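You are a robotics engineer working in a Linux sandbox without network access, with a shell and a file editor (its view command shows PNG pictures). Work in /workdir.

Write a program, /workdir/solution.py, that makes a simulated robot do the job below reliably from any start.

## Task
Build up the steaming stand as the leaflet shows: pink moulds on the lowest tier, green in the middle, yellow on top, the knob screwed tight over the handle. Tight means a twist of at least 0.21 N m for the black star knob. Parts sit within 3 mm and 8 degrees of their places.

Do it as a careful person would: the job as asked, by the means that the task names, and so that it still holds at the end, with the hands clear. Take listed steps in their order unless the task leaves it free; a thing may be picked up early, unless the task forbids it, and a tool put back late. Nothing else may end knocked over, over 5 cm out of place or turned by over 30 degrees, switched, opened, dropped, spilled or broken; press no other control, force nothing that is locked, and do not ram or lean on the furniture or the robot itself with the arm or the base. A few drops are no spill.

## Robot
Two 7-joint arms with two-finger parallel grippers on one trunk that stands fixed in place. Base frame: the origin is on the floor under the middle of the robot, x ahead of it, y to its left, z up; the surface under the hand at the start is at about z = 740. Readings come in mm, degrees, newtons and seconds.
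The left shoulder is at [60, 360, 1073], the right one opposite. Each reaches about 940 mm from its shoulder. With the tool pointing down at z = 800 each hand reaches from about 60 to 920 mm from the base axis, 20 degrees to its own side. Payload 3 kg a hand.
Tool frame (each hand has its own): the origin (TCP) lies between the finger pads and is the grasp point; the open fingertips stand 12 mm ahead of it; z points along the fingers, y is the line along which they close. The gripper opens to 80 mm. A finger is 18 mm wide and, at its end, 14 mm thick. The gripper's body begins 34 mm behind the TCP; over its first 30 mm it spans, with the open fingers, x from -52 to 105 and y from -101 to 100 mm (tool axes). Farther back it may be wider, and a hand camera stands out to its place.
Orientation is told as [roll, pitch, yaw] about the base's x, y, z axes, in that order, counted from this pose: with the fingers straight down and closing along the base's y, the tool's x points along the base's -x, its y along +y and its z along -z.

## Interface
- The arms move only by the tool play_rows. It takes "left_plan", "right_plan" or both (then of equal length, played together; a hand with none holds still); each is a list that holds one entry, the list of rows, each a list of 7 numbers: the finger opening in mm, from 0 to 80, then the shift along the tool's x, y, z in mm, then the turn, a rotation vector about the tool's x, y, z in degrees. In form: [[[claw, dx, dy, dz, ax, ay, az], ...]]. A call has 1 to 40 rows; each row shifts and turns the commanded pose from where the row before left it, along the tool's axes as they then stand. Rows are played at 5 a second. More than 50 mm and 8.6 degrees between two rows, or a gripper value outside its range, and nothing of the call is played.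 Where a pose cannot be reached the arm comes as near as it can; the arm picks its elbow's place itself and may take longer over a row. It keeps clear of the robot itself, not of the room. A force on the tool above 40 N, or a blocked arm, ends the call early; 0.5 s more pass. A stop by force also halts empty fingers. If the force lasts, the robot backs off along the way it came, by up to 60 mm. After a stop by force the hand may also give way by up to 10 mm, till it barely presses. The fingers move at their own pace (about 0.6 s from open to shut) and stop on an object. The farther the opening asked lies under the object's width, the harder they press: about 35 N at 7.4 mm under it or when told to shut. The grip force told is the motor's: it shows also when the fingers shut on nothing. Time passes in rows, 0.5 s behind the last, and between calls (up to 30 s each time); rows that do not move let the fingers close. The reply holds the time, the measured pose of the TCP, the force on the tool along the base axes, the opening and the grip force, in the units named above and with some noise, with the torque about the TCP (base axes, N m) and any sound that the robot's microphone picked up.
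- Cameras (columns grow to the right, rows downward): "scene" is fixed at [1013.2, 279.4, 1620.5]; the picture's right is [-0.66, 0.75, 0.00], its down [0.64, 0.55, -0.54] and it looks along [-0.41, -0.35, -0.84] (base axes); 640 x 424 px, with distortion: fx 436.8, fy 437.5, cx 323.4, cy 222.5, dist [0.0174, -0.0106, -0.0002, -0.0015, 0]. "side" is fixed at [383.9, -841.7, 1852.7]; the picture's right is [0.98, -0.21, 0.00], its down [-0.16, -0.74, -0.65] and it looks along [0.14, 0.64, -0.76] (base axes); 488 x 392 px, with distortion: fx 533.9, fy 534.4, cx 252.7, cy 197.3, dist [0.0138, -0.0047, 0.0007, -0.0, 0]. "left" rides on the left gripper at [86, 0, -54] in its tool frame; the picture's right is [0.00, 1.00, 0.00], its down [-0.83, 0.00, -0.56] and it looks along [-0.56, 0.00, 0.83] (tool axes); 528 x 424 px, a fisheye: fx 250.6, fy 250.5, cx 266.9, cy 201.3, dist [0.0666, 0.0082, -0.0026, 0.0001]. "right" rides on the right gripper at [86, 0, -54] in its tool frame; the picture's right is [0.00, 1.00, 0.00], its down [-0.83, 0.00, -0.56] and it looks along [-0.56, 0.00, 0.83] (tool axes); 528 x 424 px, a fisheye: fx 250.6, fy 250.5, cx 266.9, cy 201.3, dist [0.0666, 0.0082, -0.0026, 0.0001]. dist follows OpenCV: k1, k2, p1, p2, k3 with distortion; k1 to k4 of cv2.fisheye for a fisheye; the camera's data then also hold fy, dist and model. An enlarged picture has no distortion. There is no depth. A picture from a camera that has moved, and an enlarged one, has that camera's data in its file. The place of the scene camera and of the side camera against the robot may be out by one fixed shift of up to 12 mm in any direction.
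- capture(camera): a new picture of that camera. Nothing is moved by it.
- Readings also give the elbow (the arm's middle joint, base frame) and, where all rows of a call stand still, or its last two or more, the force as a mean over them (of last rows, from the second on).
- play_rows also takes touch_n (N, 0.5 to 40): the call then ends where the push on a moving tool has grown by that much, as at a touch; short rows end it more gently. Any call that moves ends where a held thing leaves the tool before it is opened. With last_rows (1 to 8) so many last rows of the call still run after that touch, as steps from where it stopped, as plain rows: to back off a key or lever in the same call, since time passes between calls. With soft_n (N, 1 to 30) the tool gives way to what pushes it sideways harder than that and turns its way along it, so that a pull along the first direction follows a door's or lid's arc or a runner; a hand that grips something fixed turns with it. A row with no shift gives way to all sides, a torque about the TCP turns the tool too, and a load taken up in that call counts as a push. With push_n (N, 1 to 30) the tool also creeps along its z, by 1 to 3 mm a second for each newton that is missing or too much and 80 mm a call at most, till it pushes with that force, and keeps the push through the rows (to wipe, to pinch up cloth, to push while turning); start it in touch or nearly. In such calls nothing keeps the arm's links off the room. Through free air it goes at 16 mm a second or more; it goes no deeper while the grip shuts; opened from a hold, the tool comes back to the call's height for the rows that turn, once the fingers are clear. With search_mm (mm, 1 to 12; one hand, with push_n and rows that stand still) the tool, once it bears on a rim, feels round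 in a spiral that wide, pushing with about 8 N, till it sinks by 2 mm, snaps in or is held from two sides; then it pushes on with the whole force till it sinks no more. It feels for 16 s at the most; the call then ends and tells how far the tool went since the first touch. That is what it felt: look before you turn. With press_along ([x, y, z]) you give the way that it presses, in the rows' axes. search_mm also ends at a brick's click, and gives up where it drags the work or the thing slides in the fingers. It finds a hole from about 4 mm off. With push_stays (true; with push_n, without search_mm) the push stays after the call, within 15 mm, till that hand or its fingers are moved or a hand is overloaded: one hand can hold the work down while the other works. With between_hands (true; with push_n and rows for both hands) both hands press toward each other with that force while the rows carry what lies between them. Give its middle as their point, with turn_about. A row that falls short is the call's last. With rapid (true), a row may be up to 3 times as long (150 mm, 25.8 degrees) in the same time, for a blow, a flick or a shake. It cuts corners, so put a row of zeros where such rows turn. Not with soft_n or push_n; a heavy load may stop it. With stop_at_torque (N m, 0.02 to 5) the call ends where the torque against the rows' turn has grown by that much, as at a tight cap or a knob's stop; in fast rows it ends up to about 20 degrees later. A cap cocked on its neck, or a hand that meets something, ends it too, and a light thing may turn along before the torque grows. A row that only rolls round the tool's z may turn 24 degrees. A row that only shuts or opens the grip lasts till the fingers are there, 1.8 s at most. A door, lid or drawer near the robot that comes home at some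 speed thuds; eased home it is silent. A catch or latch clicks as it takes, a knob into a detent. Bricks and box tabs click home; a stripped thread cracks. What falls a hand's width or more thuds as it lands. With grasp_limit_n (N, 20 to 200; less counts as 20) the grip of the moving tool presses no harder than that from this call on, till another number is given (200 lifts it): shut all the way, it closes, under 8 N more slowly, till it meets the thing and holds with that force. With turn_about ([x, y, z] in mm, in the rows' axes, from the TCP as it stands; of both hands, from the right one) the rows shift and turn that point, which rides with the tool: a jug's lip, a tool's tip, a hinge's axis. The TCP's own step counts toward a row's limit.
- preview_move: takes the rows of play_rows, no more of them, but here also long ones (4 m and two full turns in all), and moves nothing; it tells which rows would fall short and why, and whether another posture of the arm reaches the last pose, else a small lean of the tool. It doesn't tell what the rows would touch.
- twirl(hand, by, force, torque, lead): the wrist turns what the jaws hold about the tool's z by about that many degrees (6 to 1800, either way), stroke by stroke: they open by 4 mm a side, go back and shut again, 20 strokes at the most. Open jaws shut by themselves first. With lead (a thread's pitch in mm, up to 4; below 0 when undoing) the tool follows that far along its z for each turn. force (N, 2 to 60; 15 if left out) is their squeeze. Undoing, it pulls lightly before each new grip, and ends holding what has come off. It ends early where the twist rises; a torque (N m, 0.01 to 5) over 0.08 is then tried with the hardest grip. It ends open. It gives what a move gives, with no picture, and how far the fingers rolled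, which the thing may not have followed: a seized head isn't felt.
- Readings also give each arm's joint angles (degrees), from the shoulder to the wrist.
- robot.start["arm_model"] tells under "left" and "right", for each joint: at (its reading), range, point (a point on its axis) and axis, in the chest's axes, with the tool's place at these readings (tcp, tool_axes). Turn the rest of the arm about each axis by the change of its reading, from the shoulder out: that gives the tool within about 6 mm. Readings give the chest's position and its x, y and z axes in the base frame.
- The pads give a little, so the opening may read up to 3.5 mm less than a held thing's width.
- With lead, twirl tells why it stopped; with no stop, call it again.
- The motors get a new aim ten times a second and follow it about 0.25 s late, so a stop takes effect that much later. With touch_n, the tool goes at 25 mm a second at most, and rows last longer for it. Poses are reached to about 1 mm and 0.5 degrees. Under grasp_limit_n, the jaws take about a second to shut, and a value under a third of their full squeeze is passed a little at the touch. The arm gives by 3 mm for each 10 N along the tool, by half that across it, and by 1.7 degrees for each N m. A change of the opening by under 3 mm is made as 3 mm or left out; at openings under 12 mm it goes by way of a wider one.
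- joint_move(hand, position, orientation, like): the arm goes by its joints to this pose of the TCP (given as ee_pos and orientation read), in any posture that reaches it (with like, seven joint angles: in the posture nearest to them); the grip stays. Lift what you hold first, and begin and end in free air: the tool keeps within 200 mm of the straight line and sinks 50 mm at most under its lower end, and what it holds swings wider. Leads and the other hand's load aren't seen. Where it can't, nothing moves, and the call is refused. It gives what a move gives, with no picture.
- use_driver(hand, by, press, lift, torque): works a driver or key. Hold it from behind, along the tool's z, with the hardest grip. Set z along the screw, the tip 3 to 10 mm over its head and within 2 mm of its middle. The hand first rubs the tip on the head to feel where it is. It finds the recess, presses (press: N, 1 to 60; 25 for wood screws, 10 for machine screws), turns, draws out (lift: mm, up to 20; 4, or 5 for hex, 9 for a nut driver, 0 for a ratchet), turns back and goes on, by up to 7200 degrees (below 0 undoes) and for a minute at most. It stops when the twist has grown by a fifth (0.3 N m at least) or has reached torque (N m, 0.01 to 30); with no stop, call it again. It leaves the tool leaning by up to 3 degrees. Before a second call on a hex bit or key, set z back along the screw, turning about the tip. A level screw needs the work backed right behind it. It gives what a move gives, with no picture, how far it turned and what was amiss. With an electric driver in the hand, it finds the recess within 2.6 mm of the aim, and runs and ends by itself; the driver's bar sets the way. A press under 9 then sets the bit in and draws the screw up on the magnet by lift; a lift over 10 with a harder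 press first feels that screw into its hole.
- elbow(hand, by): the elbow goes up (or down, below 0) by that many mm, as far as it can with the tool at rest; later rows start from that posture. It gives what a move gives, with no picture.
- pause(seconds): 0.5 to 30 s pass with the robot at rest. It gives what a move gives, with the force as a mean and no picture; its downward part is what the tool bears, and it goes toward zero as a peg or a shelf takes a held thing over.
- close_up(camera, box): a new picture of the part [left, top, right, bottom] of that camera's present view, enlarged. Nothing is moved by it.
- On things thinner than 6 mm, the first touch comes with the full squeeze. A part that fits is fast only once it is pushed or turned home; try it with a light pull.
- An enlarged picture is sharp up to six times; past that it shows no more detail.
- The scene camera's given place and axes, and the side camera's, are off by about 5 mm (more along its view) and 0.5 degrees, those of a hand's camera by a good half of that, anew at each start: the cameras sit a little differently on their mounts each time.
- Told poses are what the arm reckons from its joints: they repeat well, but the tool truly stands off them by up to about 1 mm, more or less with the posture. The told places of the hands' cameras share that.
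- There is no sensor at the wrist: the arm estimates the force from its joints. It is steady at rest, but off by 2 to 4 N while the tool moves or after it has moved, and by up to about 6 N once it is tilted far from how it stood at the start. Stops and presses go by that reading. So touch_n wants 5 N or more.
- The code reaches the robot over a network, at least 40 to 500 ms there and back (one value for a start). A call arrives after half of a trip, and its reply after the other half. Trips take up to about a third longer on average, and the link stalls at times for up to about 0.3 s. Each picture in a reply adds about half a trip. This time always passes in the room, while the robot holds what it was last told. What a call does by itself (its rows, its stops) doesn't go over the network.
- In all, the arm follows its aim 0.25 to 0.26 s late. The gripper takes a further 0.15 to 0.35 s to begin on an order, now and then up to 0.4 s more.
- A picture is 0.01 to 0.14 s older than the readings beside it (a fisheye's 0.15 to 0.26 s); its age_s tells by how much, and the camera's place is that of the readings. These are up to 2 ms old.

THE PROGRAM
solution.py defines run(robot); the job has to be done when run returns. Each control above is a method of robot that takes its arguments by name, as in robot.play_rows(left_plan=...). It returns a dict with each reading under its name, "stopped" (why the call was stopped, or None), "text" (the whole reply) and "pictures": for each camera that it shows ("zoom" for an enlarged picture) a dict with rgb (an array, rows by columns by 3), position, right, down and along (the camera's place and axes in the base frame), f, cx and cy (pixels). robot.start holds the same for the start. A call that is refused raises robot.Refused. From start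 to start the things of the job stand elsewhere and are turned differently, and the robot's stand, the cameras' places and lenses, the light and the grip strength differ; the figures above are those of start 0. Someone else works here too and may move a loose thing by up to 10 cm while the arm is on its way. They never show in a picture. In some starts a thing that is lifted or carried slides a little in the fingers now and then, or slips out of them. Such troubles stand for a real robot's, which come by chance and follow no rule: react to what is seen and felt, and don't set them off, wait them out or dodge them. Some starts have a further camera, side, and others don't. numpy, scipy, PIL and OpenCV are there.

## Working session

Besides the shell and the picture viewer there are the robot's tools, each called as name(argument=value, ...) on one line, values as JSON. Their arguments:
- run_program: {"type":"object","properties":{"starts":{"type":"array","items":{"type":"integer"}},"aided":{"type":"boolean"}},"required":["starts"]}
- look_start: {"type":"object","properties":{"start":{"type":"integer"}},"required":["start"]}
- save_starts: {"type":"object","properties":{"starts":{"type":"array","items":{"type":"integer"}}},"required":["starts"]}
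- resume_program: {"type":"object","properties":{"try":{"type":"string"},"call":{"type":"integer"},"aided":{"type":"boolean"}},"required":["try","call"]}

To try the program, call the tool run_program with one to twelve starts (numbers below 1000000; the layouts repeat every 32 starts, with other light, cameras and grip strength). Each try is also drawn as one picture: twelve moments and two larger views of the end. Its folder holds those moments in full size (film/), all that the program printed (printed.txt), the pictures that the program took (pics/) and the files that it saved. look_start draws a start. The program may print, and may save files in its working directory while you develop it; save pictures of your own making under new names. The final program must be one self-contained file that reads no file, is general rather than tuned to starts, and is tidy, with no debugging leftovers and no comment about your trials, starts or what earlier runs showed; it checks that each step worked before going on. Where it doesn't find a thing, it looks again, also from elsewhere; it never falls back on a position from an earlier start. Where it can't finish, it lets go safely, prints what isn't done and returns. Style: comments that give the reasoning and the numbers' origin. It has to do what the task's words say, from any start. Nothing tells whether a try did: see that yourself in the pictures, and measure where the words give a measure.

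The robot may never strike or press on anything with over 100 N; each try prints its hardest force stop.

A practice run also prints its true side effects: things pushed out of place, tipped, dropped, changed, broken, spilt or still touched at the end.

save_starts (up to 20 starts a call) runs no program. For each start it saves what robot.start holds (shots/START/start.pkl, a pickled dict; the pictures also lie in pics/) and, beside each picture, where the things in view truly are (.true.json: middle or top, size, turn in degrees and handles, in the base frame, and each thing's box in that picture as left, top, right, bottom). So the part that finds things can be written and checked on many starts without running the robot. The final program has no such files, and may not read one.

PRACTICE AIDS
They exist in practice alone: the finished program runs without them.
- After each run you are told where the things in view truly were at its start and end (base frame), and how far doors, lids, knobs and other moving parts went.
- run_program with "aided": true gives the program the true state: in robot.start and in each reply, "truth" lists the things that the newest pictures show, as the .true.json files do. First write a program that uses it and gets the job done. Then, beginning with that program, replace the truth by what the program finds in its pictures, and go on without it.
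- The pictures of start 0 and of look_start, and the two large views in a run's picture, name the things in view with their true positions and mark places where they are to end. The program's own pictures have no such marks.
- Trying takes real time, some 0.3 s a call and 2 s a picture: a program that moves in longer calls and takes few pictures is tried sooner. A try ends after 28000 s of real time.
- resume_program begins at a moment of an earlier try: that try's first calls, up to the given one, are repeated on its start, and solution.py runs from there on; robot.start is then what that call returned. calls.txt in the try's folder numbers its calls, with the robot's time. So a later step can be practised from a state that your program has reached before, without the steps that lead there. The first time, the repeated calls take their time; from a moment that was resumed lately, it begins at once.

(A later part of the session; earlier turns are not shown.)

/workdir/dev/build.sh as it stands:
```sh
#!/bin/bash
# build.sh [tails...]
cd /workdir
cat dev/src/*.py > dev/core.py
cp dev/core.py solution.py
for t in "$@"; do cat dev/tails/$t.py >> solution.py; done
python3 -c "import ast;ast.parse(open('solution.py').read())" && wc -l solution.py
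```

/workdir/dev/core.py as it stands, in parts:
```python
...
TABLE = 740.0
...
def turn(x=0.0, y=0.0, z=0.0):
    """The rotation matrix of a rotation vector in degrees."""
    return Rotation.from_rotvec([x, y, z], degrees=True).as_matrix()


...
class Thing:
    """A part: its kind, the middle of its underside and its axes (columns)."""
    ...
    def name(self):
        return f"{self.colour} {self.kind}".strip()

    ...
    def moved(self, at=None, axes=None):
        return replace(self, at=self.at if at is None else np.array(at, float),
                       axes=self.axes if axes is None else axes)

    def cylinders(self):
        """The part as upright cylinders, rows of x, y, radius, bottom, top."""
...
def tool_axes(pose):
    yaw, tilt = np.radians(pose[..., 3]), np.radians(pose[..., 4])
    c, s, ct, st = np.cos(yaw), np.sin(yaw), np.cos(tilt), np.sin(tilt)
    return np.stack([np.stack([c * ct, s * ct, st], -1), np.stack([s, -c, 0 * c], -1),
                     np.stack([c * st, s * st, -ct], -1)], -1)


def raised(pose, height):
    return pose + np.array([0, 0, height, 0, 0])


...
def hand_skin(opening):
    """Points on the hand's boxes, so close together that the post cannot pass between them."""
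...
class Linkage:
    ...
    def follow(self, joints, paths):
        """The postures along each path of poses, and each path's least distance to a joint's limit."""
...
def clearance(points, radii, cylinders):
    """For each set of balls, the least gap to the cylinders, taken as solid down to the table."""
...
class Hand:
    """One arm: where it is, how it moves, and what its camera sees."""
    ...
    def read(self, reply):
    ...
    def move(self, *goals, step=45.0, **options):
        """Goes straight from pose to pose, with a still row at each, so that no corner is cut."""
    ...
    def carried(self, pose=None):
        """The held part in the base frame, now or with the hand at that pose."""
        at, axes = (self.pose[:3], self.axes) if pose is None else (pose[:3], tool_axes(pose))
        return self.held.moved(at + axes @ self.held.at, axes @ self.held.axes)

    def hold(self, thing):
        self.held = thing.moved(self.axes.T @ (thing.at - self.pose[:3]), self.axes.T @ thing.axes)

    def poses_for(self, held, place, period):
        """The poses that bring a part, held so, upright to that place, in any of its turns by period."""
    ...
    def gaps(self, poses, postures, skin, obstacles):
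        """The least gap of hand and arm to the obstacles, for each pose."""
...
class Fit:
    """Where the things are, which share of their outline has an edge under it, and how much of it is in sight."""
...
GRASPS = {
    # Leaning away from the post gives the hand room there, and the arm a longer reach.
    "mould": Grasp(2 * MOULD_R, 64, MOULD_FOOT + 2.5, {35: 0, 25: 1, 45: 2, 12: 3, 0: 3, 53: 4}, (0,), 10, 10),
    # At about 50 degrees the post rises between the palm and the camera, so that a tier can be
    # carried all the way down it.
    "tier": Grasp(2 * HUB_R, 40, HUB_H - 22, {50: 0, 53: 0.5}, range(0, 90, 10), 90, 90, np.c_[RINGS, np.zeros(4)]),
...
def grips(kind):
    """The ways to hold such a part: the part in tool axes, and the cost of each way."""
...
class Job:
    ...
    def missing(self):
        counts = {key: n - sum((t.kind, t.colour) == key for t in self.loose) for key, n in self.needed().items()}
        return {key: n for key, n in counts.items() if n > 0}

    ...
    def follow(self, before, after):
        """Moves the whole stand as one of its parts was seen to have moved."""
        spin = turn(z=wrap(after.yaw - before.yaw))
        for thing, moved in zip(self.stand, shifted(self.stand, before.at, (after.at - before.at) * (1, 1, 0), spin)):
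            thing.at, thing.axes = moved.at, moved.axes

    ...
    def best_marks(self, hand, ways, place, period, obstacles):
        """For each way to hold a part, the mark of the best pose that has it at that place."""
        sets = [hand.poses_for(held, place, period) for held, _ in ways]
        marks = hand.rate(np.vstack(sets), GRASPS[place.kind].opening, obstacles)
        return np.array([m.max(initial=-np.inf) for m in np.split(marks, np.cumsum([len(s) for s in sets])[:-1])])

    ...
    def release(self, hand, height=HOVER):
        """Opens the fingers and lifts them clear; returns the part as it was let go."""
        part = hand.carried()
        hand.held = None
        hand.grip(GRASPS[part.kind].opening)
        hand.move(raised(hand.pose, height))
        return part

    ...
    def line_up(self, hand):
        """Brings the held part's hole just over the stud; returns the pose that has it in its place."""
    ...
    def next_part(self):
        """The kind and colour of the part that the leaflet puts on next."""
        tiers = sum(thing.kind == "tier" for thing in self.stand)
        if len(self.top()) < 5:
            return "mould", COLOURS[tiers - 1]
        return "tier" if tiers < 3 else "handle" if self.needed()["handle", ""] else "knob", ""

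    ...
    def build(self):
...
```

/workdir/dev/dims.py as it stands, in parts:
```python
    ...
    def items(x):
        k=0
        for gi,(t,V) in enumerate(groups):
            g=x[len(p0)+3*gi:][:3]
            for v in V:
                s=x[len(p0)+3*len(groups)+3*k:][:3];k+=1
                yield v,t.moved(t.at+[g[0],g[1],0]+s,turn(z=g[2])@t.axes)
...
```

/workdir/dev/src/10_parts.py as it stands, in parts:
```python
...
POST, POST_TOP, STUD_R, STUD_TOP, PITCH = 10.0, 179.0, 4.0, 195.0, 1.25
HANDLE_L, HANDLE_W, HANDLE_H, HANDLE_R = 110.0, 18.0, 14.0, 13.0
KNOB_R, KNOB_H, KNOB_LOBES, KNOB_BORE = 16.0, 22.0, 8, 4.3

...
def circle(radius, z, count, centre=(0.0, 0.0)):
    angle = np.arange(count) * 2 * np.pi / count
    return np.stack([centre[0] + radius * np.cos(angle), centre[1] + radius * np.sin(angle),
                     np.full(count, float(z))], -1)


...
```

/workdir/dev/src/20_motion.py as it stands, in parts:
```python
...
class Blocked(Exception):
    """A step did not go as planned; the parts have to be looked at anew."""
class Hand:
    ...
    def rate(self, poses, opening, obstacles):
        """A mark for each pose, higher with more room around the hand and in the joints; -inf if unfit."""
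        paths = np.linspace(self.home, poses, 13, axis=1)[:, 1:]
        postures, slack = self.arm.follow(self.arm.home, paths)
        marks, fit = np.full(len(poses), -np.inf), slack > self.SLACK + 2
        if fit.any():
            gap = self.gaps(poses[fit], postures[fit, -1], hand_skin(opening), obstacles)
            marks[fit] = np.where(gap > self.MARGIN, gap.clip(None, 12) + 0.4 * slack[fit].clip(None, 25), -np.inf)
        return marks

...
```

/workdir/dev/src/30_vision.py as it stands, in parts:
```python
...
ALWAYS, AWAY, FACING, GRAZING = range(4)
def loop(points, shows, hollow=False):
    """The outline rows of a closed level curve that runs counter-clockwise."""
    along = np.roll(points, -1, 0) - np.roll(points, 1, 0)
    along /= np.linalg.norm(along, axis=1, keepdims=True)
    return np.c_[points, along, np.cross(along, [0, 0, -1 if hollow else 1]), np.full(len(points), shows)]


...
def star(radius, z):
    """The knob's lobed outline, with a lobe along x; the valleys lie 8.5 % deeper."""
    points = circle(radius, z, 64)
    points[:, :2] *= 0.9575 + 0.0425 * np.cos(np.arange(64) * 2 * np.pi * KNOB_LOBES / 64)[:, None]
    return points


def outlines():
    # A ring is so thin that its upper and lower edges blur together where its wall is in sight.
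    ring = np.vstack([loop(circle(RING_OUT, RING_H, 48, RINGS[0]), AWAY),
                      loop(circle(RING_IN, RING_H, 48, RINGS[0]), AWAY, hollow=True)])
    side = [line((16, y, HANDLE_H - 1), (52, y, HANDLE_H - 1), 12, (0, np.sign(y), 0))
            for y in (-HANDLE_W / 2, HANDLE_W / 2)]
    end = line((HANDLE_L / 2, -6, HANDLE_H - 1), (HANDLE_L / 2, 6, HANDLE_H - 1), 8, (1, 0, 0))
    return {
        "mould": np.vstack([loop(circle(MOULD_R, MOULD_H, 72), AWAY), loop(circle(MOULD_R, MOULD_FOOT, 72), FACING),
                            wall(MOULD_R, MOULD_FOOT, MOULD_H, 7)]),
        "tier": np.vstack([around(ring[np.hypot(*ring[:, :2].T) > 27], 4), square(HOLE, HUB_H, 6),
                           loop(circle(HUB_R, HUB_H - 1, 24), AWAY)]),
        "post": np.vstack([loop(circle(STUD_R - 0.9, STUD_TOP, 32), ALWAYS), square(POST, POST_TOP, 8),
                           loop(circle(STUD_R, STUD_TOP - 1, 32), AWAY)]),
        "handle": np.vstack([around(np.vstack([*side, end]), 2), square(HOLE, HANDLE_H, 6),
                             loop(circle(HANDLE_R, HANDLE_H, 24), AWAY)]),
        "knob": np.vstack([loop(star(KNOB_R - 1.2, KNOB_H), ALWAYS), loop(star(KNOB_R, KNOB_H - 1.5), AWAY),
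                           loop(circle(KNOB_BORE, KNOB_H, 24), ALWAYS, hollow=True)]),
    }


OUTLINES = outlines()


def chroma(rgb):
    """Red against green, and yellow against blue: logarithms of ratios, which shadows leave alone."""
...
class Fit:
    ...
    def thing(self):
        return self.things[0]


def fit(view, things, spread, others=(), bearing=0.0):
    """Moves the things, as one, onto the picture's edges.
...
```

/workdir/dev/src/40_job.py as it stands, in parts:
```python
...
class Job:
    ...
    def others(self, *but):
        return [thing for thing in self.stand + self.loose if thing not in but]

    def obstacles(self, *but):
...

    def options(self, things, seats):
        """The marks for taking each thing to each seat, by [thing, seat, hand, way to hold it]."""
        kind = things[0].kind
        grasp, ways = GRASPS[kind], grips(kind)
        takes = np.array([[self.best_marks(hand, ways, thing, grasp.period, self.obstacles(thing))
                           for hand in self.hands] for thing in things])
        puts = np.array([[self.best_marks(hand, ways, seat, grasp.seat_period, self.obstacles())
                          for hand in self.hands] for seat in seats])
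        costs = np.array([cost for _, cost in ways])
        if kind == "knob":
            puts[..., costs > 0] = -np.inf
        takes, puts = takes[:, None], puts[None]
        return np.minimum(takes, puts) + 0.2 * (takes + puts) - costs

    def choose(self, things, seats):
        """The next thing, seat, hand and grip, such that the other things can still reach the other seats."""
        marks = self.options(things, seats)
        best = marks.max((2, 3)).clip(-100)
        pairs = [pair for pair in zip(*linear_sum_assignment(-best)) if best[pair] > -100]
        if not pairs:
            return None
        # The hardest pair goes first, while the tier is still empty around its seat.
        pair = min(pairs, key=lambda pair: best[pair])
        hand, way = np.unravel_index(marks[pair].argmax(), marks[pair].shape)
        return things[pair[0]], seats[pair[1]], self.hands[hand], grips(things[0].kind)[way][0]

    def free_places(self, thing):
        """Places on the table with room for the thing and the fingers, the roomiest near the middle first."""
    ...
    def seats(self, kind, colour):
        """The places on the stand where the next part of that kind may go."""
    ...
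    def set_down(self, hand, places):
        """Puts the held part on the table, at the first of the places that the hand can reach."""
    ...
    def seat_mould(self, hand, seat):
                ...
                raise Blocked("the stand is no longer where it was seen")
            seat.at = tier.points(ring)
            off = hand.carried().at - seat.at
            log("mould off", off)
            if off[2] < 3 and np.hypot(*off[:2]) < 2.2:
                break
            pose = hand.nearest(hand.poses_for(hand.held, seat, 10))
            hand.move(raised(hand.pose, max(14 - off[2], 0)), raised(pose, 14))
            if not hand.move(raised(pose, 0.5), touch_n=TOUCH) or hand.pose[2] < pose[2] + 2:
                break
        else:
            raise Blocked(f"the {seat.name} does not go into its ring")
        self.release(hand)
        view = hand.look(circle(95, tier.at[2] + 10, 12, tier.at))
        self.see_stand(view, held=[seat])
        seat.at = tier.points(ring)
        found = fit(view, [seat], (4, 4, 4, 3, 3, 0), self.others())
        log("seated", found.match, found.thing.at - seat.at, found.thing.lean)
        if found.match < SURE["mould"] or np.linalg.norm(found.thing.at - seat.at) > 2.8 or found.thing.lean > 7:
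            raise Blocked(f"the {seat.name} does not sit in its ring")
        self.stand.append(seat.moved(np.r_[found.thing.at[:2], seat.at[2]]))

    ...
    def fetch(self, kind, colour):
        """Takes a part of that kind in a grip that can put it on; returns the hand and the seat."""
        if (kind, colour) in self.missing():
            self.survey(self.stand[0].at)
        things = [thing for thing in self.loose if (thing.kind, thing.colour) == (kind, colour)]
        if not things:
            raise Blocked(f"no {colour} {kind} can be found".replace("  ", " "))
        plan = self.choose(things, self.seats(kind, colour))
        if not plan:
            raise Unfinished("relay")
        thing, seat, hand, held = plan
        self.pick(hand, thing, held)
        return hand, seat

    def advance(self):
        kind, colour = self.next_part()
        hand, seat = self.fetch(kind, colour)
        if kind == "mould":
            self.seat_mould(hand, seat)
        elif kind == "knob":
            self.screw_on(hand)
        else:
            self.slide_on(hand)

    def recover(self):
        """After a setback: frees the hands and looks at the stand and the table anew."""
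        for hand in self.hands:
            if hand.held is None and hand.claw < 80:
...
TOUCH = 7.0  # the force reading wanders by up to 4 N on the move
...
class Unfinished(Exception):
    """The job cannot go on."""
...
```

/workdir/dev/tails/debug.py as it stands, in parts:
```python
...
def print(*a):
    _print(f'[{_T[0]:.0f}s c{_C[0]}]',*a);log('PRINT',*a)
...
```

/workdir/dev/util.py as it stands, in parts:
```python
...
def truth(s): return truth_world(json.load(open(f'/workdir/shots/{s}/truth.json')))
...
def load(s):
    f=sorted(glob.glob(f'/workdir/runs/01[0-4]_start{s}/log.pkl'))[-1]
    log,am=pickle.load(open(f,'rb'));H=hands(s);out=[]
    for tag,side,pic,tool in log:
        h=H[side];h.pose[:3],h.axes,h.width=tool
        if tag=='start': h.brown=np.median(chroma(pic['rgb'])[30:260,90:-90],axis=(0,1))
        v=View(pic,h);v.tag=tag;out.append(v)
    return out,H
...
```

View /workdir/view/a.png

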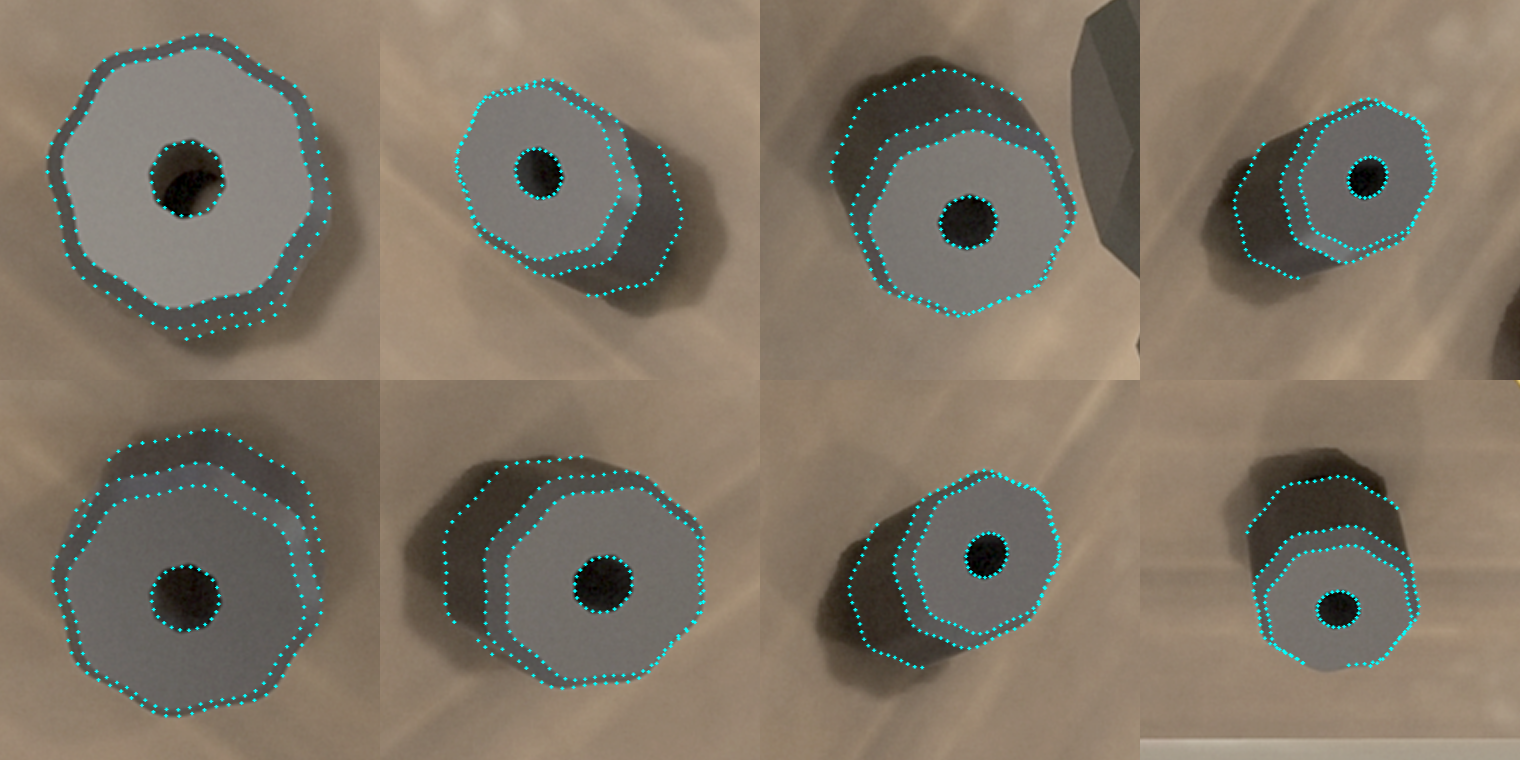

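View /workdir/view/b.png

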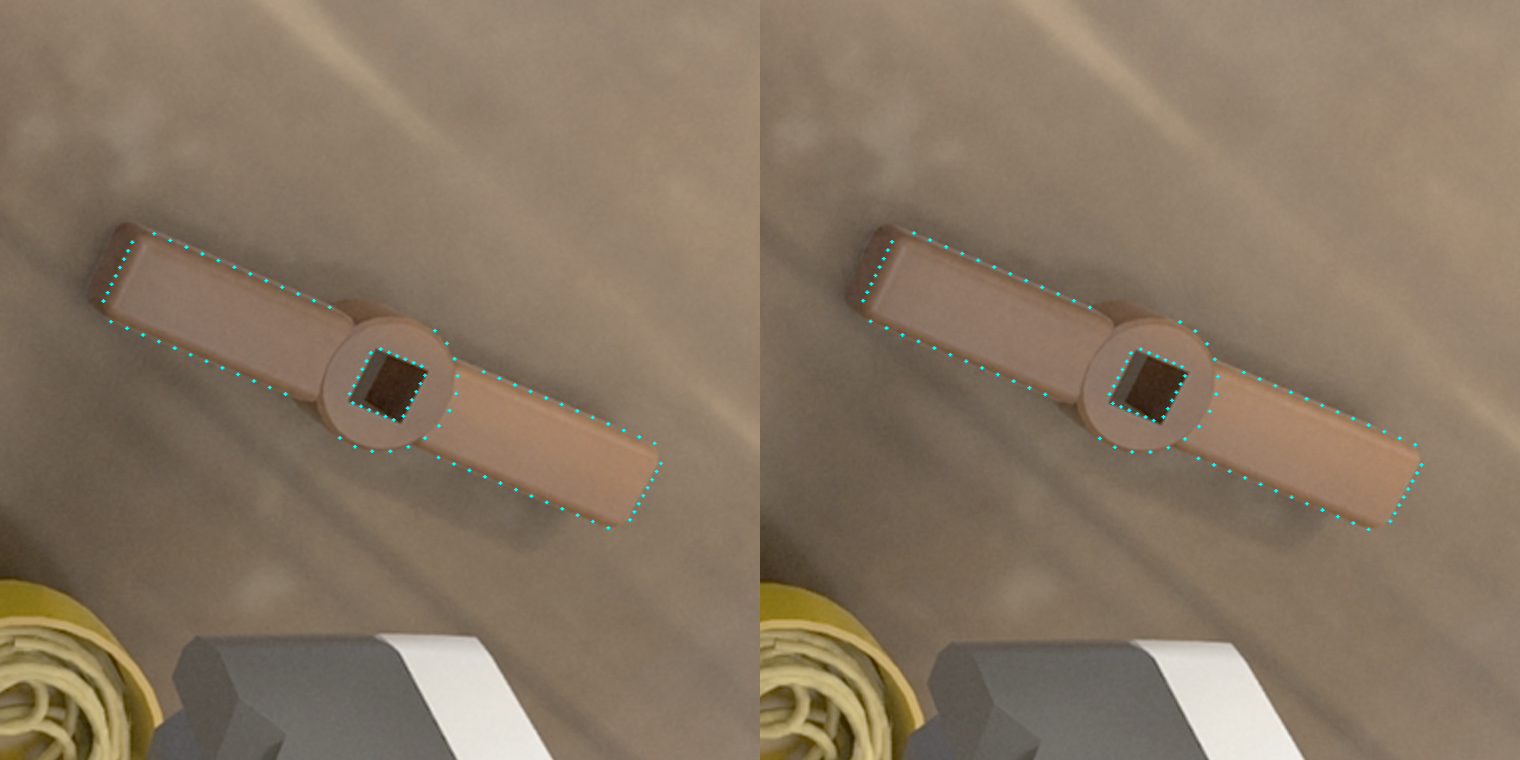

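```bash
cd /workdir; python3 - <<'EOF'
p='dev/src/30_vision.py';s=open(p).read()
s=s.replace('''    """The knob's lobed outline, with a lobe along x; the valleys lie 8.5 % deeper."""''','''    """The knob's lobed outline, with a lobe along x; the valleys lie 7 % deeper."""''')
s=s.replace("0.9575 + 0.0425 *","0.965 + 0.035 *")
a=s.index('        "knob": np.vstack([loop(star');b=s.index("    }\n\n\nOUTLINES")
s=s[:a]+'''        "knob": np.vstack([loop(star(KNOB_R - 2, KNOB_H), ALWAYS), loop(star(KNOB_R, KNOB_H - 2.2), ALWAYS),
                           loop(star(KNOB_R, KNOB_COLLAR), FACING), loop(circle(STUD_R, KNOB_H, 24), ALWAYS)]),
'''+s[b:]
open(p,'w').write(s)
p='dev/src/10_parts.py';s=open(p).read()
s=s.replace("KNOB_R, KNOB_H, KNOB_LOBES, KNOB_BORE = 16.0, 22.0, 8, 4.3","KNOB_R, KNOB_H, KNOB_LOBES, KNOB_COLLAR = 16.0, 19.9, 8, 6.7")
open(p,'w').write(s)
p='dev/src/40_job.py';s=open(p).read()
s=s.replace('''        found = fit(view, [seat], (4, 4, 4, 3, 3, 0), self.others())''','''        found = fit(view, [seat], (5, 5, 0, 0, 0, 0), self.others())''')
s=s.replace(''' > 2.8 or found.thing.lean > 7:''',''' > 2.8:''')
s=s.replace("hand.move(raised(pose, 0.5), touch_n=TOUCH)","hand.move(raised(pose, -1), touch_n=TOUCH)")
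open(p,'w').write(s)
EOF
grep -nE "^==|PRINT" runs/013_start1/log.txt | cut -c1-150;  grep -A12 "== pick c32" runs/013_start1/log.txt | cut -c1-160; grep -A12 "== pick c49" runs/013_start1/log.txt | cut -c1-160
```

```text
114:== advance c112 t=126
115:== pick c112 t=126 left ('pink mould', array([ 372.08, -252.37,  740.  ]))
135:PRINT Setback: the pink mould does not sit in its ring.
136:== recover c126 t=149
240:== advance c229 t=252
339:== pick c327 t=349 right ('pink mould', array([ 855.09, -400.13,  740.  ]))
347:PRINT Setback: the right arm finds no way with the pink mould.
348:== recover c334 t=366
453:== advance c438 t=471
513:== pick c497 t=555 left ('pink mould', array([722.05, 124.09, 740.  ]))
520:PRINT Setback: the left arm finds no way with the pink mould.
521:PRINT Not done the left arm finds no way with the pink mould
== pick c327 t=349 right ('pink mould', array([ 855.09, -400.13,  740.  ]))
  play c328 left 7  -> [ 379.9   500.6  1049.57  180.      0.3 ] w 79.6 F [-3.2 -1.9  2.3] 
  play c329 right 19  -> [ 853.7  -398.4   818.92  320.38   11.7 ] w 80.0 F [-1.4  0.9  2.2] 
fit 252 right pink mould 1 m 1.0 s 1.0 at [ 855.16 -400.17  740.  ] yaw -0.0 lean 0.0 d [ 0.08 -0.04 -0.  ]
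  play c331 right 2  -> [ 855.5  -399.8   805.12  319.8    12.3 ] w 64.0 F [-3.2  1.6  2. ] 
  play c332 right 2 {'touch_n': 7.0} -> [ 854.9  -399.9   765.02  319.8    12.3 ] w 64.0 F [-4.2  2.7  4.1] 
  play c333 right 1  -> [ 854.8  -400.1   764.92  319.8    11.9 ] w 52.7 F [-0.6  2.   0.2] 
  play c334 right 1  -> [ 854.8  -400.1   764.92  319.8    11.9 ] w 52.7 F [-0.6  2.   0.3] 
PRINT Setback: the right arm finds no way with the pink mould.
== recover c334 t=366
  play c335 right 7  -> [ 854.3  -400.2   995.32  319.8    11.9 ] w 52.7 F [-0.9  0.5  1.2] 
  play c336 right 21  -> [518.9  119.5  818.62 320.2   12.  ] w 52.7 F [-2.8  2.5  2. ] 
  play c337 right 3 {'touch_n': 7.0} -> [519.1  120.5  764.72 319.6   12.  ] w 52.7 F [-2.4  2.3  3. ] 
== pick c497 t=555 left ('pink mould', array([722.05, 124.09, 740.  ]))
  play c498 left 25  -> [722.9  123.6  821.97  50.16  12.2 ] w 79.6 F [-0.9 -1.6  0.4] 
fit 373 left pink mould 1 m 0.99 s 1.0 at [723.52 123.47 740.  ] yaw -0.0 lean 0.0 d [-1.02 -0.62 -0.  ]
  play c500 left 2  -> [722.6  122.5  805.17  50.16  12.2 ] w 63.6 F [-1.7 -0.7  0.4] 
  play c501 left 2 {'touch_n': 7.0} -> [723.2  123.1  765.27  49.76  11.7 ] w 63.6 F [ 0.1 -1.   1.1] 
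  play c502 left 1  -> [723.   122.8  765.17  49.78  11.7 ] w 52.7 F [-0.1 -0.5  0.6] 
  play c503 left 1  -> [723.   122.8  765.17  49.78  11.7 ] w 52.7 F [-0.1 -0.4  0.7] 
PRINT Setback: the left arm finds no way with the pink mould.
PRINT Not done the left arm finds no way with the pink mould
```

```bash
cd /workdir; cat > dev/fake.py <<'EOF'
"""Kinematic dry run of the whole job with vision stubbed."""
import sys;sys.path.insert(0,'/workdir/dev')
import core,time,pickle,traceback
from util import *
class R:
    class Refused(Exception): pass
def dry(s,seed=0,verbose=False,jitter=0):
    rng=np.random.default_rng(1000*seed+s)
    r=R();r.start=pickle.load(open(f'/workdir/shots/{s}/start.pkl','rb'))
    J=Job(r);W=truth(s)
    J.stand=[t for t in W if t.kind=='post']+[t for t in W if t.kind=='tier' and t.at[2]>745]
    J.loose=[t for t in W if t not in J.stand]
    def free(t,at): return clearance(np.array([[at]]),np.abs(t.moved(np.zeros(3)).cylinders()[:,:2]).max()*1.42+t.cylinders()[:,2].max() if t.kind!='post' else 88,np.vstack([o.cylinders() for o in J.others(t,*(J.stand if t.kind=='post' else []))]))[0]
    for (kind,col),n in J.missing().items():
        for _ in range(n):
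            t=Thing(kind,np.zeros(3),turn(z=rng.uniform(0,360)),col)
            while True:
                at=np.r_[rng.uniform(360,800 if kind=='knob' else 870),rng.uniform(-410,150),TABLE]
                if free(t,at)>25: break
            t.at=at;J.loose.append(t)
    if jitter:
        for t in [J.stand[0]]+list(rng.choice(J.loose,3,replace=False)):
            for _ in range(30):
                a=rng.uniform(0,7);at=t.at+rng.uniform(30,100)*np.r_[np.cos(a),np.sin(a),0]
                if free(t,at)>10 and at[0]<885 and -430<at[1]<200:
                    if t.kind=='post': J.follow(t.moved(),t.moved(at,turn(z=rng.uniform(-15,15))@t.axes))
                    else: t.at=at
                    break
    rows=np.vstack([t.at for t in J.others()]);J.span=rows[:,1].min(),rows[:,1].max(),rows[:,0].max()
    S=dict(gap=99,slack=99,rows=0,ev=[],where='')
    def move(self,*goals,step=45.,**o):
        for g in goals:
            ch=g-self.pose;n=int(np.ceil(max(np.linalg.norm(ch[:3])/20,np.hypot(*ch[3:])/8,0.1)));S['rows']+=n/2+1
            P=np.linspace(self.pose,g,n+1)[1:]
            post,sl=self.arm.follow(self.joints,P[None]);self.joints=post[0,-1]
            obs=np.vstack([t.cylinders() for t in J.others(S.get('target'))])
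            gap=self.gaps(P,post[0],hand_skin(self.claw if self.claw else self.width),obs).min()
            if gap<S['gap']: S['gap']=gap;S['where']=S.get('step')
            S['slack']=min(S['slack'],sl[0])
            self.pose=g.copy();self.axes=tool_axes(g)
        if self.claw: self.width=self.claw
    def grip(self,o):
        self.claw=float(o);self.width=o or GRASPS[S['target'].kind].width-1.3
    Hand.move=move;Hand.grip=grip;Hand.look=lambda self,p=None:None
    core.find_near=lambda v,g,*a:g.moved(g.at+np.r_[rng.normal(0,0.8,2),0])
    def ffit(v,things,spread,others=(),bearing=0): return Fit(things,1,1)
    core.fit=ffit
    def held(self,h,v=None):
        p=h.carried();h.hold(p.moved(p.at+[rng.normal(0,.5),rng.normal(0,.5),-abs(rng.normal(0,1))*(v is not None or p.kind!='mould')],turn(*(tool_axes(h.pose)[:,1]*rng.normal(0,0.6)))@p.axes))
    Job.see_held=held;Job.survey=lambda *a:None;Job.find_stand=lambda *a:None
    Job.see_stand=lambda *a,**k:True
    if not hasattr(Job,'_pick'): Job._pick=Job.pick
    def pick(self,h,t,g):
        S['target']=t;S['step']=t.name;S['ev'].append(f'{t.name[0]}{h.side[0].upper()}{np.degrees(np.arctan2(g.axes[0,2],-g.axes[2,2])):.0f}')
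        Job._pick(self,h,t,g);S['target']=None
    Job.pick=pick
    def screw(self,h):
        pose=self.line_up(h);h.move(pose);self.stand.append(self.release(h))
    Job.screw_on=screw
    core.print=lambda *a:S['ev'].append('['+str(a[0])[9:]+']')
    t=time.time()
    try: J.build();res='ok'
    except Unfinished as e: res='FAIL '+str(e)
    print(s,res,f"gap {S['gap']:.1f} ({S['where']}) slack {S['slack']:.0f} rows {S['rows']:.0f} cpu {time.time()-t:.0f}",' '.join(S['ev']) if verbose or res!='ok' else [e for e in S['ev'] if e[0]=='['] or '',len(S['ev']),flush=True)
    return J
if __name__=='__main__':
    a=sys.argv[1:];seed=int(a[0]);S=[int(x) for x in a[1:]]
    for s in S: dry(s,seed,len(S)<5,seed>0)
EOF
dev/build.sh debug; cat > dev/dry.sh <<'EOF'
#!/bin/bash
cd /workdir; export OMP_NUM_THREADS=1 OPENBLAS_NUM_THREADS=1
python3 dev/fake.py $1 $(seq 0 2 31) > /tmp/d0.txt 2>&1 & python3 dev/fake.py $1 $(seq 1 2 31) > /tmp/d1.txt 2>&1; wait; cat /tmp/d0.txt /tmp/d1.txt | sort -n | cut -c1-330
EOF
chmod +x dev/dry.sh; time dev/dry.sh 0
```

```text
1346 solution.py
0 FAIL relay gap 1.4 (pink mould) slack 3 rows 750 cpu 9 pR12 pR12 pL12 pR12 tL50 gR12 gL12 gL12 gR12 tR53 yR12 yR12 yR12 yL12 14
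1 FAIL relay gap 1.4 (yellow mould) slack -2 rows 680 cpu 9 pL12 pR12 pL12 pR12 tR50 gR12 gR12 gR12 gR12 tL50 [the left arm finds no way to the post with the tier.] tR53 yR12 yR12 yR12 15
2 FAIL relay gap 1.4 (pink mould) slack 9 rows 162 cpu 3 pL12 pR12 pR12 3
3 FAIL relay gap 1.5 (pink mould) slack 14 rows 428 cpu 6 pR12 pR12 pL12 pL12 tR50 gR12 gL12 gL12 8
4 FAIL relay gap 1.4 (pink mould) slack 14 rows 604 cpu 9 pR12 pR12 pR12 pL12 tL50 gR12 gR12 gR12 gR12 tR53 yR12 yR12 yR12 13
5 FAIL relay gap 1.4 (yellow mould) slack 10 rows 583 cpu 8 pL12 pR12 pR12 pR12 tL50 gL12 gL12 gR12 gR12 tR50 yR12 yR12 12
6 FAIL relay gap 1.4 (pink mould) slack 13 rows 416 cpu 6 pR12 pR12 pR12 pL12 tR50 gR12 gL12 gR12 8
7 FAIL relay gap 1.4 (pink mould) slack 17 rows 408 cpu 6 pR12 pL12 pL12 pL12 tL50 gR12 gL12 gL12 8
8 ok gap 1.3 (green mould) slack 7 rows 850 cpu 10  16
9 ok gap 1.4 (pink mould) slack 6 rows 822 cpu 10  16
10 FAIL relay gap 1.5 (pink mould) slack 12 rows 185 cpu 3 pR12 pL12 pR12 3
11 ok gap 1.4 (green mould) slack 8 rows 812 cpu 10  16
12 FAIL relay gap 1.5 (pink mould) slack 11 rows 784 cpu 10 pR12 pR12 pL12 pR12 tR50 gR12 gL12 gR12 gL12 tL53 yL12 yL12 yR12 yR12 14
13 ok gap 1.4 (yellow mould) slack 12 rows 844 cpu 10  16
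14 FAIL relay gap 1.4 (green mould) slack 16 rows 464 cpu 6 pR12 pR12 pL12 pR12 tR50 gL12 gR12 gL12 8
15 FAIL relay gap 1.5 (pink mould) slack 18 rows 180 cpu 2 pR12 pL12 pR12 3
16 FAIL relay gap 1.4 (pink mould) slack 6 rows 402 cpu 5 pR12 pR12 pR12 pR12 tR50 gL12 gR12 gR12 8
17 FAIL relay gap 1.3 (pink mould) slack 13 rows 786 cpu 9 pR12 pR12 pL12 pR12 tR50 gL12 gR12 gR12 gR12 tL53 yL12 yR12 yL12 yR12 14
18 FAIL relay gap 1.3 (green mould) slack 13 rows 458 cpu 5 pL12 pR12 pR12 pL12 tL50 gR12 gR12 gL12 8
19 ok gap 1.3 (yellow mould) slack 11 rows 861 cpu 9  16
20 FAIL relay gap 1.4 (green mould) slack 14 rows 476 cpu 5 pR12 pL12 pR12 pL12 tR50 gL12 gR12 gL12 8
21 FAIL relay gap 1.4 (green mould) slack 13 rows 409 cpu 6 pL12 pR12 pL12 pR12 tR50 gR12 gR12 gR12 8
22 FAIL relay gap 1.5 (green mould) slack 14 rows 622 cpu 8 pL12 pR12 pR12 pR12 tR50 gL12 gL12 gR12 gR12 tL53 yR12 yR12 12
23 ok gap 1.4 (green mould) slack 9 rows 903 cpu 10  16
24 ok gap 0.6 (handle) slack 11 rows 862 cpu 10  16
25 ok gap -11.0 (handle) slack 15 rows 855 cpu 8  16
26 FAIL relay gap 1.4 (pink mould) slack 14 rows 713 cpu 9 pR12 pR12 pL12 pL12 tR50 gR12 gR12 gL12 gL12 tL53 yL12 yR12 yR12 yL12 14
27 FAIL relay gap 1.3 (pink mould) slack 8 rows 527 cpu 5 pL12 pR12 pL12 pR12 tR50 gL12 gR12 gR12 gL12 9
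28 FAIL relay gap 1.4 (green mould) slack 7 rows 850 cpu 8 pR12 pL12 pR12 pR12 tL50 gR12 gL12 gL12 gL12 tR50 yR12 yL12 yR12 yL12 hR35 15
29 FAIL relay gap 1.4 (pink mould) slack 12 rows 704 cpu 8 pR12 pR12 pR12 pL12 tR50 gR12 gL12 gL12 gR12 tL53 yR12 yR12 yL12 13
30 FAIL relay gap 1.5 (pink mould) slack 16 rows 455 cpu 5 pL12 pL12 pR12 pR12 tR50 gL12 gL12 gR12 8
31 FAIL relay gap 1.4 (pink mould) slack 10 rows 794 cpu 8 pL12 pR12 pR12 pL12 tL50 gR12 gL12 gR12 gL12 tR50 yL12 yR12 yR12 yR12 14
real	2m6.281s
user	3m53.789s
sys	0m2.506s
```

```bash
cd /workdir; python3 - <<'EOF'
p='dev/src/20_motion.py';s=open(p).read()
s=s.replace('''            gap = self.gaps(poses[fit], postures[fit, -1], hand_skin(opening), obstacles)
''','''            # The fingertips are meant to come close to what the part stands on.
            tips = (poses[:, 2] - 12 * np.cos(np.radians(poses[:, 4])) - 9 * np.sin(np.radians(poses[:, 4]))).min()
            gap = self.gaps(poses[fit], postures[fit, -1], hand_skin(opening), obstacles[obstacles[:, 4] > tips + 2])
''')
open(p,'w').write(s)
p='dev/src/40_job.py';s=open(p).read()
s=s.replace('''        if not plan:
            raise Unfinished("relay")
        thing, seat, hand, held = plan
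        self.pick(hand, thing, held)
        return hand, seat
''','''        if not plan:
            self.relay(things)
            plan = self.choose([thing for thing in self.loose if thing.name == things[0].name], self.seats(kind, colour))
        if not plan:
            raise Blocked(f"no grip can put the {things[0].name} on")
        thing, seat, hand, held = plan
        self.pick(hand, thing, held)
        return hand, seat

    def relay(self, things):
        """Moves one of the things to where both hands can take it, or else a part that is in the way."""
        neighbours = sorted(set(self.loose) - set(things), key=lambda other: np.linalg.norm(other.at - things[0].at))
        for thing in things + neighbours[:2]:
            plan = self.choose([thing], self.free_places(thing), on_stand=False)
            if plan:
                _, place, hand, held = plan
                self.pick(hand, thing, held)
                return self.set_down(hand, [place])
''')
s=s.replace("def options(self, things, seats):","def options(self, things, seats, on_stand):").replace('''        if kind == "knob":
            puts[...''','''        if kind == "knob" and on_stand:
            puts[...''').replace("def choose(self, things, seats):","def choose(self, things, seats, on_stand=True):").replace("self.options(things, seats)","self.options(things, seats, on_stand)")
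open(p,'w').write(s)
EOF
dev/build.sh debug; time dev/dry.sh 0
```

```text
1361 solution.py
0 FAIL no grip can put the handle on gap 1.5 (pink mould) slack 11 rows 892 cpu 12 pR35 pR35 pL35 pL45 tL50 gL35 gR35 gR35 gL45 tR53 yR35 yL35 yR35 yL35 kR20 [no grip can put the handle on.] kL0 [no grip can put the handle on.] kL0 [no grip can put the handle on.] 20
1 ok gap 1.5 (yellow mould) slack 11 rows 881 cpu 10  17
2 ok gap -9.1 (yellow mould) slack 9 rows 904 cpu 10  16
3 FAIL no grip can put the green mould on gap 1.5 (green mould) slack 12 rows 620 cpu 10 pR35 pL35 pR35 pL45 tR50 gR35 gL35 gL53 tL50 [no grip can put the green mould on.] yL35 [no grip can put the green mould on.] yR35 [no grip can put the green mould on.] 14
4 FAIL no grip can put the handle on gap 1.4 (yellow mould) slack 10 rows 836 cpu 12 pR35 pR35 pL35 pL53 tL50 gR35 gR35 gL35 gL45 tR53 yR25 yR0 yR35 yL35 kL0 [no grip can put the handle on.] kR0 [no grip can put the handle on.] kR0 [no grip can put the handle on.] 20
5 ok gap 1.5 (yellow mould) slack 10 rows 882 cpu 10  16
6 ok gap 1.5 (yellow mould) slack 7 rows 864 cpu 11  16
7 FAIL no grip can put the handle on gap 1.5 (pink mould) slack 8 rows 844 cpu 13 pR35 pR35 pL35 pL53 tL50 gL53 gR12 gL35 gR45 tR50 yL35 yR35 yR35 yL35 kL0 [no grip can put the handle on.] kL0 [no grip can put the handle on.] kL0 [no grip can put the handle on.] 20
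8 ok gap 1.4 (green mould) slack 7 rows 842 cpu 10  16
9 ok gap 1.5 (yellow mould) slack 8 rows 906 cpu 10  16
10 ok gap 1.5 (pink mould) slack 12 rows 884 cpu 10  16
11 ok gap 1.3 (green mould) slack 10 rows 854 cpu 10  16
12 FAIL no grip can put the handle on gap 1.5 (pink mould) slack 6 rows 905 cpu 13 pR35 pL35 pL35 pR53 tR50 gR35 gR45 gL35 gR45 tL53 yL35 yR35 yR35 yR35 kL0 [no grip can put the handle on.] kL0 [no grip can put the handle on.] kL0 [no grip can put the handle on.] 20
13 ok gap 1.5 (yellow mould) slack 3 rows 880 cpu 10  16
14 ok gap 1.5 (yellow mould) slack 7 rows 951 cpu 11  17
15 ok gap 1.5 (pink mould) slack 16 rows 910 cpu 11  16
16 FAIL no grip can put the tier on gap 1.4 (pink mould) slack 9 rows 616 cpu 10 pR35 pL35 pR35 pR53 tR50 gR35 gL35 gR35 gR45 yR35 [no grip can put the tier on.] kR20 [no grip can put the tier on.] kR0 [no grip can put the tier on.] 15
17 FAIL no grip can put the handle on gap 1.5 (yellow mould) slack 12 rows 950 cpu 13 pR35 pL35 pL35 pL53 tR50 gR35 gL35 gR35 gL45 tL53 yR35 yL35 yR35 yL35 kL0 [no grip can put the handle on.] kR0 [no grip can put the handle on.] kR0 [no grip can put the handle on.] 20
18 FAIL no grip can put the green mould on gap 1.5 (green mould) slack 15 rows 558 cpu 11 pR35 pL35 pL35 pL53 tL50 gL35 gR35 gL35 tR50 [no grip can put the green mould on.] yR35 [no grip can put the green mould on.] yR35 [no grip can put the green mould on.] 14
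19 ok gap 1.5 (yellow mould) slack 15 rows 820 cpu 10  16
20 FAIL no grip can put the yellow mould on gap 1.4 (yellow mould) slack 11 rows 871 cpu 15 pL35 pR35 pL35 pR53 tR50 gL35 gR35 gR35 gL45 tL53 yR35 yR35 yL35 hL35 [no grip can put the yellow mould on.] hR35 [no grip can put the yellow mould on.] hL35 [no grip can put the yellow mould on.] 19
21 ok gap 0.7 (handle) slack 9 rows 854 cpu 10  16
22 ok gap 1.4 (yellow mould) slack 11 rows 938 cpu 11  16
23 ok gap 1.5 (pink mould) slack 15 rows 854 cpu 11  16
24 ok gap 0.6 (handle) slack 9 rows 872 cpu 11  16
25 ok gap -11.0 (handle) slack 10 rows 845 cpu 10  16
26 FAIL no grip can put the handle on gap 1.4 (pink mould) slack 12 rows 846 cpu 13 pR35 pL12 pR35 pR53 tR50 gR35 gR45 gL35 gL35 tL53 yR35 yL35 yR35 yL35 kR20 [no grip can put the handle on.] kL0 [no grip can put the handle on.] kL0 [no grip can put the handle on.] 20
27 FAIL no grip can put the tier on gap 1.5 (pink mould) slack 13 rows 554 cpu 9 pL25 pR35 pL35 pL53 tR50 gL25 gL35 gR35 gR35 yR35 [no grip can put the tier on.] yR35 [no grip can put the tier on.] hR35 [no grip can put the tier on.] 15
28 ok gap 1.4 (yellow mould) slack 11 rows 877 cpu 10  17
29 ok gap 1.4 (pink mould) slack 12 rows 894 cpu 11  16
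30 FAIL no grip can put the handle on gap 1.5 (yellow mould) slack 14 rows 876 cpu 12 pR35 pL35 pL35 pR53 tR50 gR35 gL25 gL35 gR45 tL53 yR35 yR35 yR35 yL35 kR35 [no grip can put the handle on.] kL0 [no grip can put the handle on.] kL0 [no grip can put the handle on.] 20
31 FAIL no grip can put the handle on gap 1.5 (green mould) slack 7 rows 942 cpu 11 pR35 pR35 pL35 pR53 tL50 gL35 gR35 gR35 gL45 tR50 yR35 yL35 yR35 yL35 kR20 [no grip can put the handle on.] kR0 [no grip can put the handle on.] kR0 [no grip can put the handle on.] 20
real	3m1.344s
user	5m44.387s
sys	0m4.732s
```

```bash
cd /workdir; cat > /tmp/a.py <<'EOF'
import sys;sys.path.insert(0,'/workdir/dev')
from fake import *
for s in (0,4,7,12,3,16,18,20,27):
    J=dry(s)
    kind,col=J.next_part()
    for t in [t for t in J.loose if (t.kind,t.colour)==(kind,col)]:
        print('  ',t.name,t.at,round(t.yaw),'stand',J.stand[0].at,round(J.stand[0].yaw),'span',np.round(J.span))
        for h in J.hands:
            rows=[]
            for held,c in grips(kind):
                P=h.poses_for(held,t,GRASPS[kind].period)
                post,sl=h.arm.follow(h.arm.home,np.linspace(h.home,P,13,axis=1)[:,1:])
                ob=J.obstacles(t);ob=ob[ob[:,4]>t.at[2]+GRASPS[kind].floor+2]
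                g=h.gaps(P,post[:,-1],hand_skin(GRASPS[kind].opening),ob)
                rows+=list(np.c_[P[:,3:],sl,g])
            rows=np.array(rows);o=np.argsort(-np.minimum(rows[:,2]-8,rows[:,3]-3))[:3]
            print('      ',h.side,np.round(rows[o]).tolist(), 'put',np.round(J.best_marks(h,grips(kind),J.seats(kind,col)[0],GRASPS[kind].seat_period,J.obstacles()).max()))
EOF
python3 /tmp/a.py 2>&1 | grep -v FAIL
```

```text
   handle [532.   2. 740.] -90 stand [656. -30. 740.] -90 span [-387.  220.  851.]
       right [[282.0, 45.0, 39.0, -9.0], [282.0, 35.0, 38.0, -16.0], [78.0, 12.0, -2.0, -20.0]] put 22.0
       left [[282.0, 45.0, 18.0, -9.0], [282.0, 35.0, 6.0, -16.0], [-78.0, 35.0, -14.0, -16.0]] put 22.0
   handle [851. -52. 740.] -6 stand [706. -80. 740.] -90 span [-353.  168.  892.]
       right [[354.0, 25.0, 11.0, -43.0], [366.0, 25.0, 15.0, -43.0], [342.0, 45.0, 18.0, -53.0]] put 22.0
       left [[-6.0, 35.0, -inf, -50.0], [174.0, 35.0, -inf, 14.0], [6.0, 35.0, -inf, -49.0]] put 22.0
   handle [515.  82. 740.] -92 stand [653.  63. 740.] -93 span [-242.  357.  878.]
       right [[448.0, 12.0, 9.0, -20.0], [88.0, 12.0, 1.0, -20.0], [256.0, 0.0, 36.0, -23.0]] put 22.0
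       left [[88.0, 12.0, 36.0, -20.0], [76.0, 0.0, 24.0, -23.0], [256.0, 0.0, 3.0, -23.0]] put 22.0
   handle [536.  19. 740.] -104 stand [673. -35. 740.] -95 span [-295.  227.  851.]
       right [[64.0, 25.0, 1.0, -8.0], [424.0, 25.0, 5.0, -8.0], [64.0, 45.0, 15.0, -8.0]] put 22.0
       left [[64.0, 35.0, 33.0, -8.0], [64.0, 25.0, 32.0, -8.0], [64.0, 45.0, 33.0, -8.0]] put 22.0
   green mould [811. -21. 740.] 0 stand [679. -15. 740.] -101 span [-357.  212.  851.]
       right [[370.0, 25.0, 29.0, -8.0], [380.0, 25.0, 28.0, -12.0], [360.0, 25.0, 27.0, -13.0]] put 22.0
       left [[0.0, 25.0, 17.0, -13.0], [-20.0, 25.0, 21.0, -14.0], [-30.0, 25.0, 22.0, -14.0]] put 14.0
   tier [ 851. -260.  740.] -90 stand [ 689. -219.  740.] -96 span [-404.  118.  907.]
       right [[80.0, 50.0, 18.0, -8.0], [80.0, 53.0, 17.0, -8.0], [290.0, 53.0, 8.0, -12.0]] put 22.0
       left [[-90.0, 50.0, -inf, -12.0], [0.0, 50.0, -inf, -5.0], [90.0, 50.0, -inf, -1.0]] put 22.0
   green mould [787. -37. 740.] 0 stand [650. -53. 740.] -91 span [-298.  226.  871.]
       right [[380.0, 25.0, 25.0, -3.0], [190.0, 0.0, 6.0, -7.0], [390.0, 25.0, 25.0, -7.0]] put 22.0
       left [[10.0, 25.0, 21.0, -8.0], [-20.0, 25.0, 28.0, -12.0], [-10.0, 25.0, 26.0, -12.0]] put 17.0
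   yellow mould [804. -46. 740.] 0 stand [656. -19. 740.] -100 span [-355.  220.  880.]
       right [[100.0, 45.0, -0.0, -10.0], [100.0, 35.0, 4.0, -14.0], [420.0, 12.0, 0.0, -14.0]] put 22.0
       left [[-70.0, 35.0, -12.0, -21.0], [290.0, 35.0, 12.0, -23.0], [280.0, 53.0, 14.0, -25.0]] put 22.0
   tier [908.  98. 740.] -89 stand [734. -42. 740.] -84 span [-342.  214.  908.]
       right [[91.0, 50.0, -inf, -53.0], [181.0, 50.0, -inf, -21.0], [271.0, 50.0, -inf, -10.0]] put 22.0
       left [[11.0, 53.0, 4.0, 6.0], [11.0, 50.0, 4.0, 10.0], [21.0, 53.0, -5.0, 0.0]] put 22.0
```

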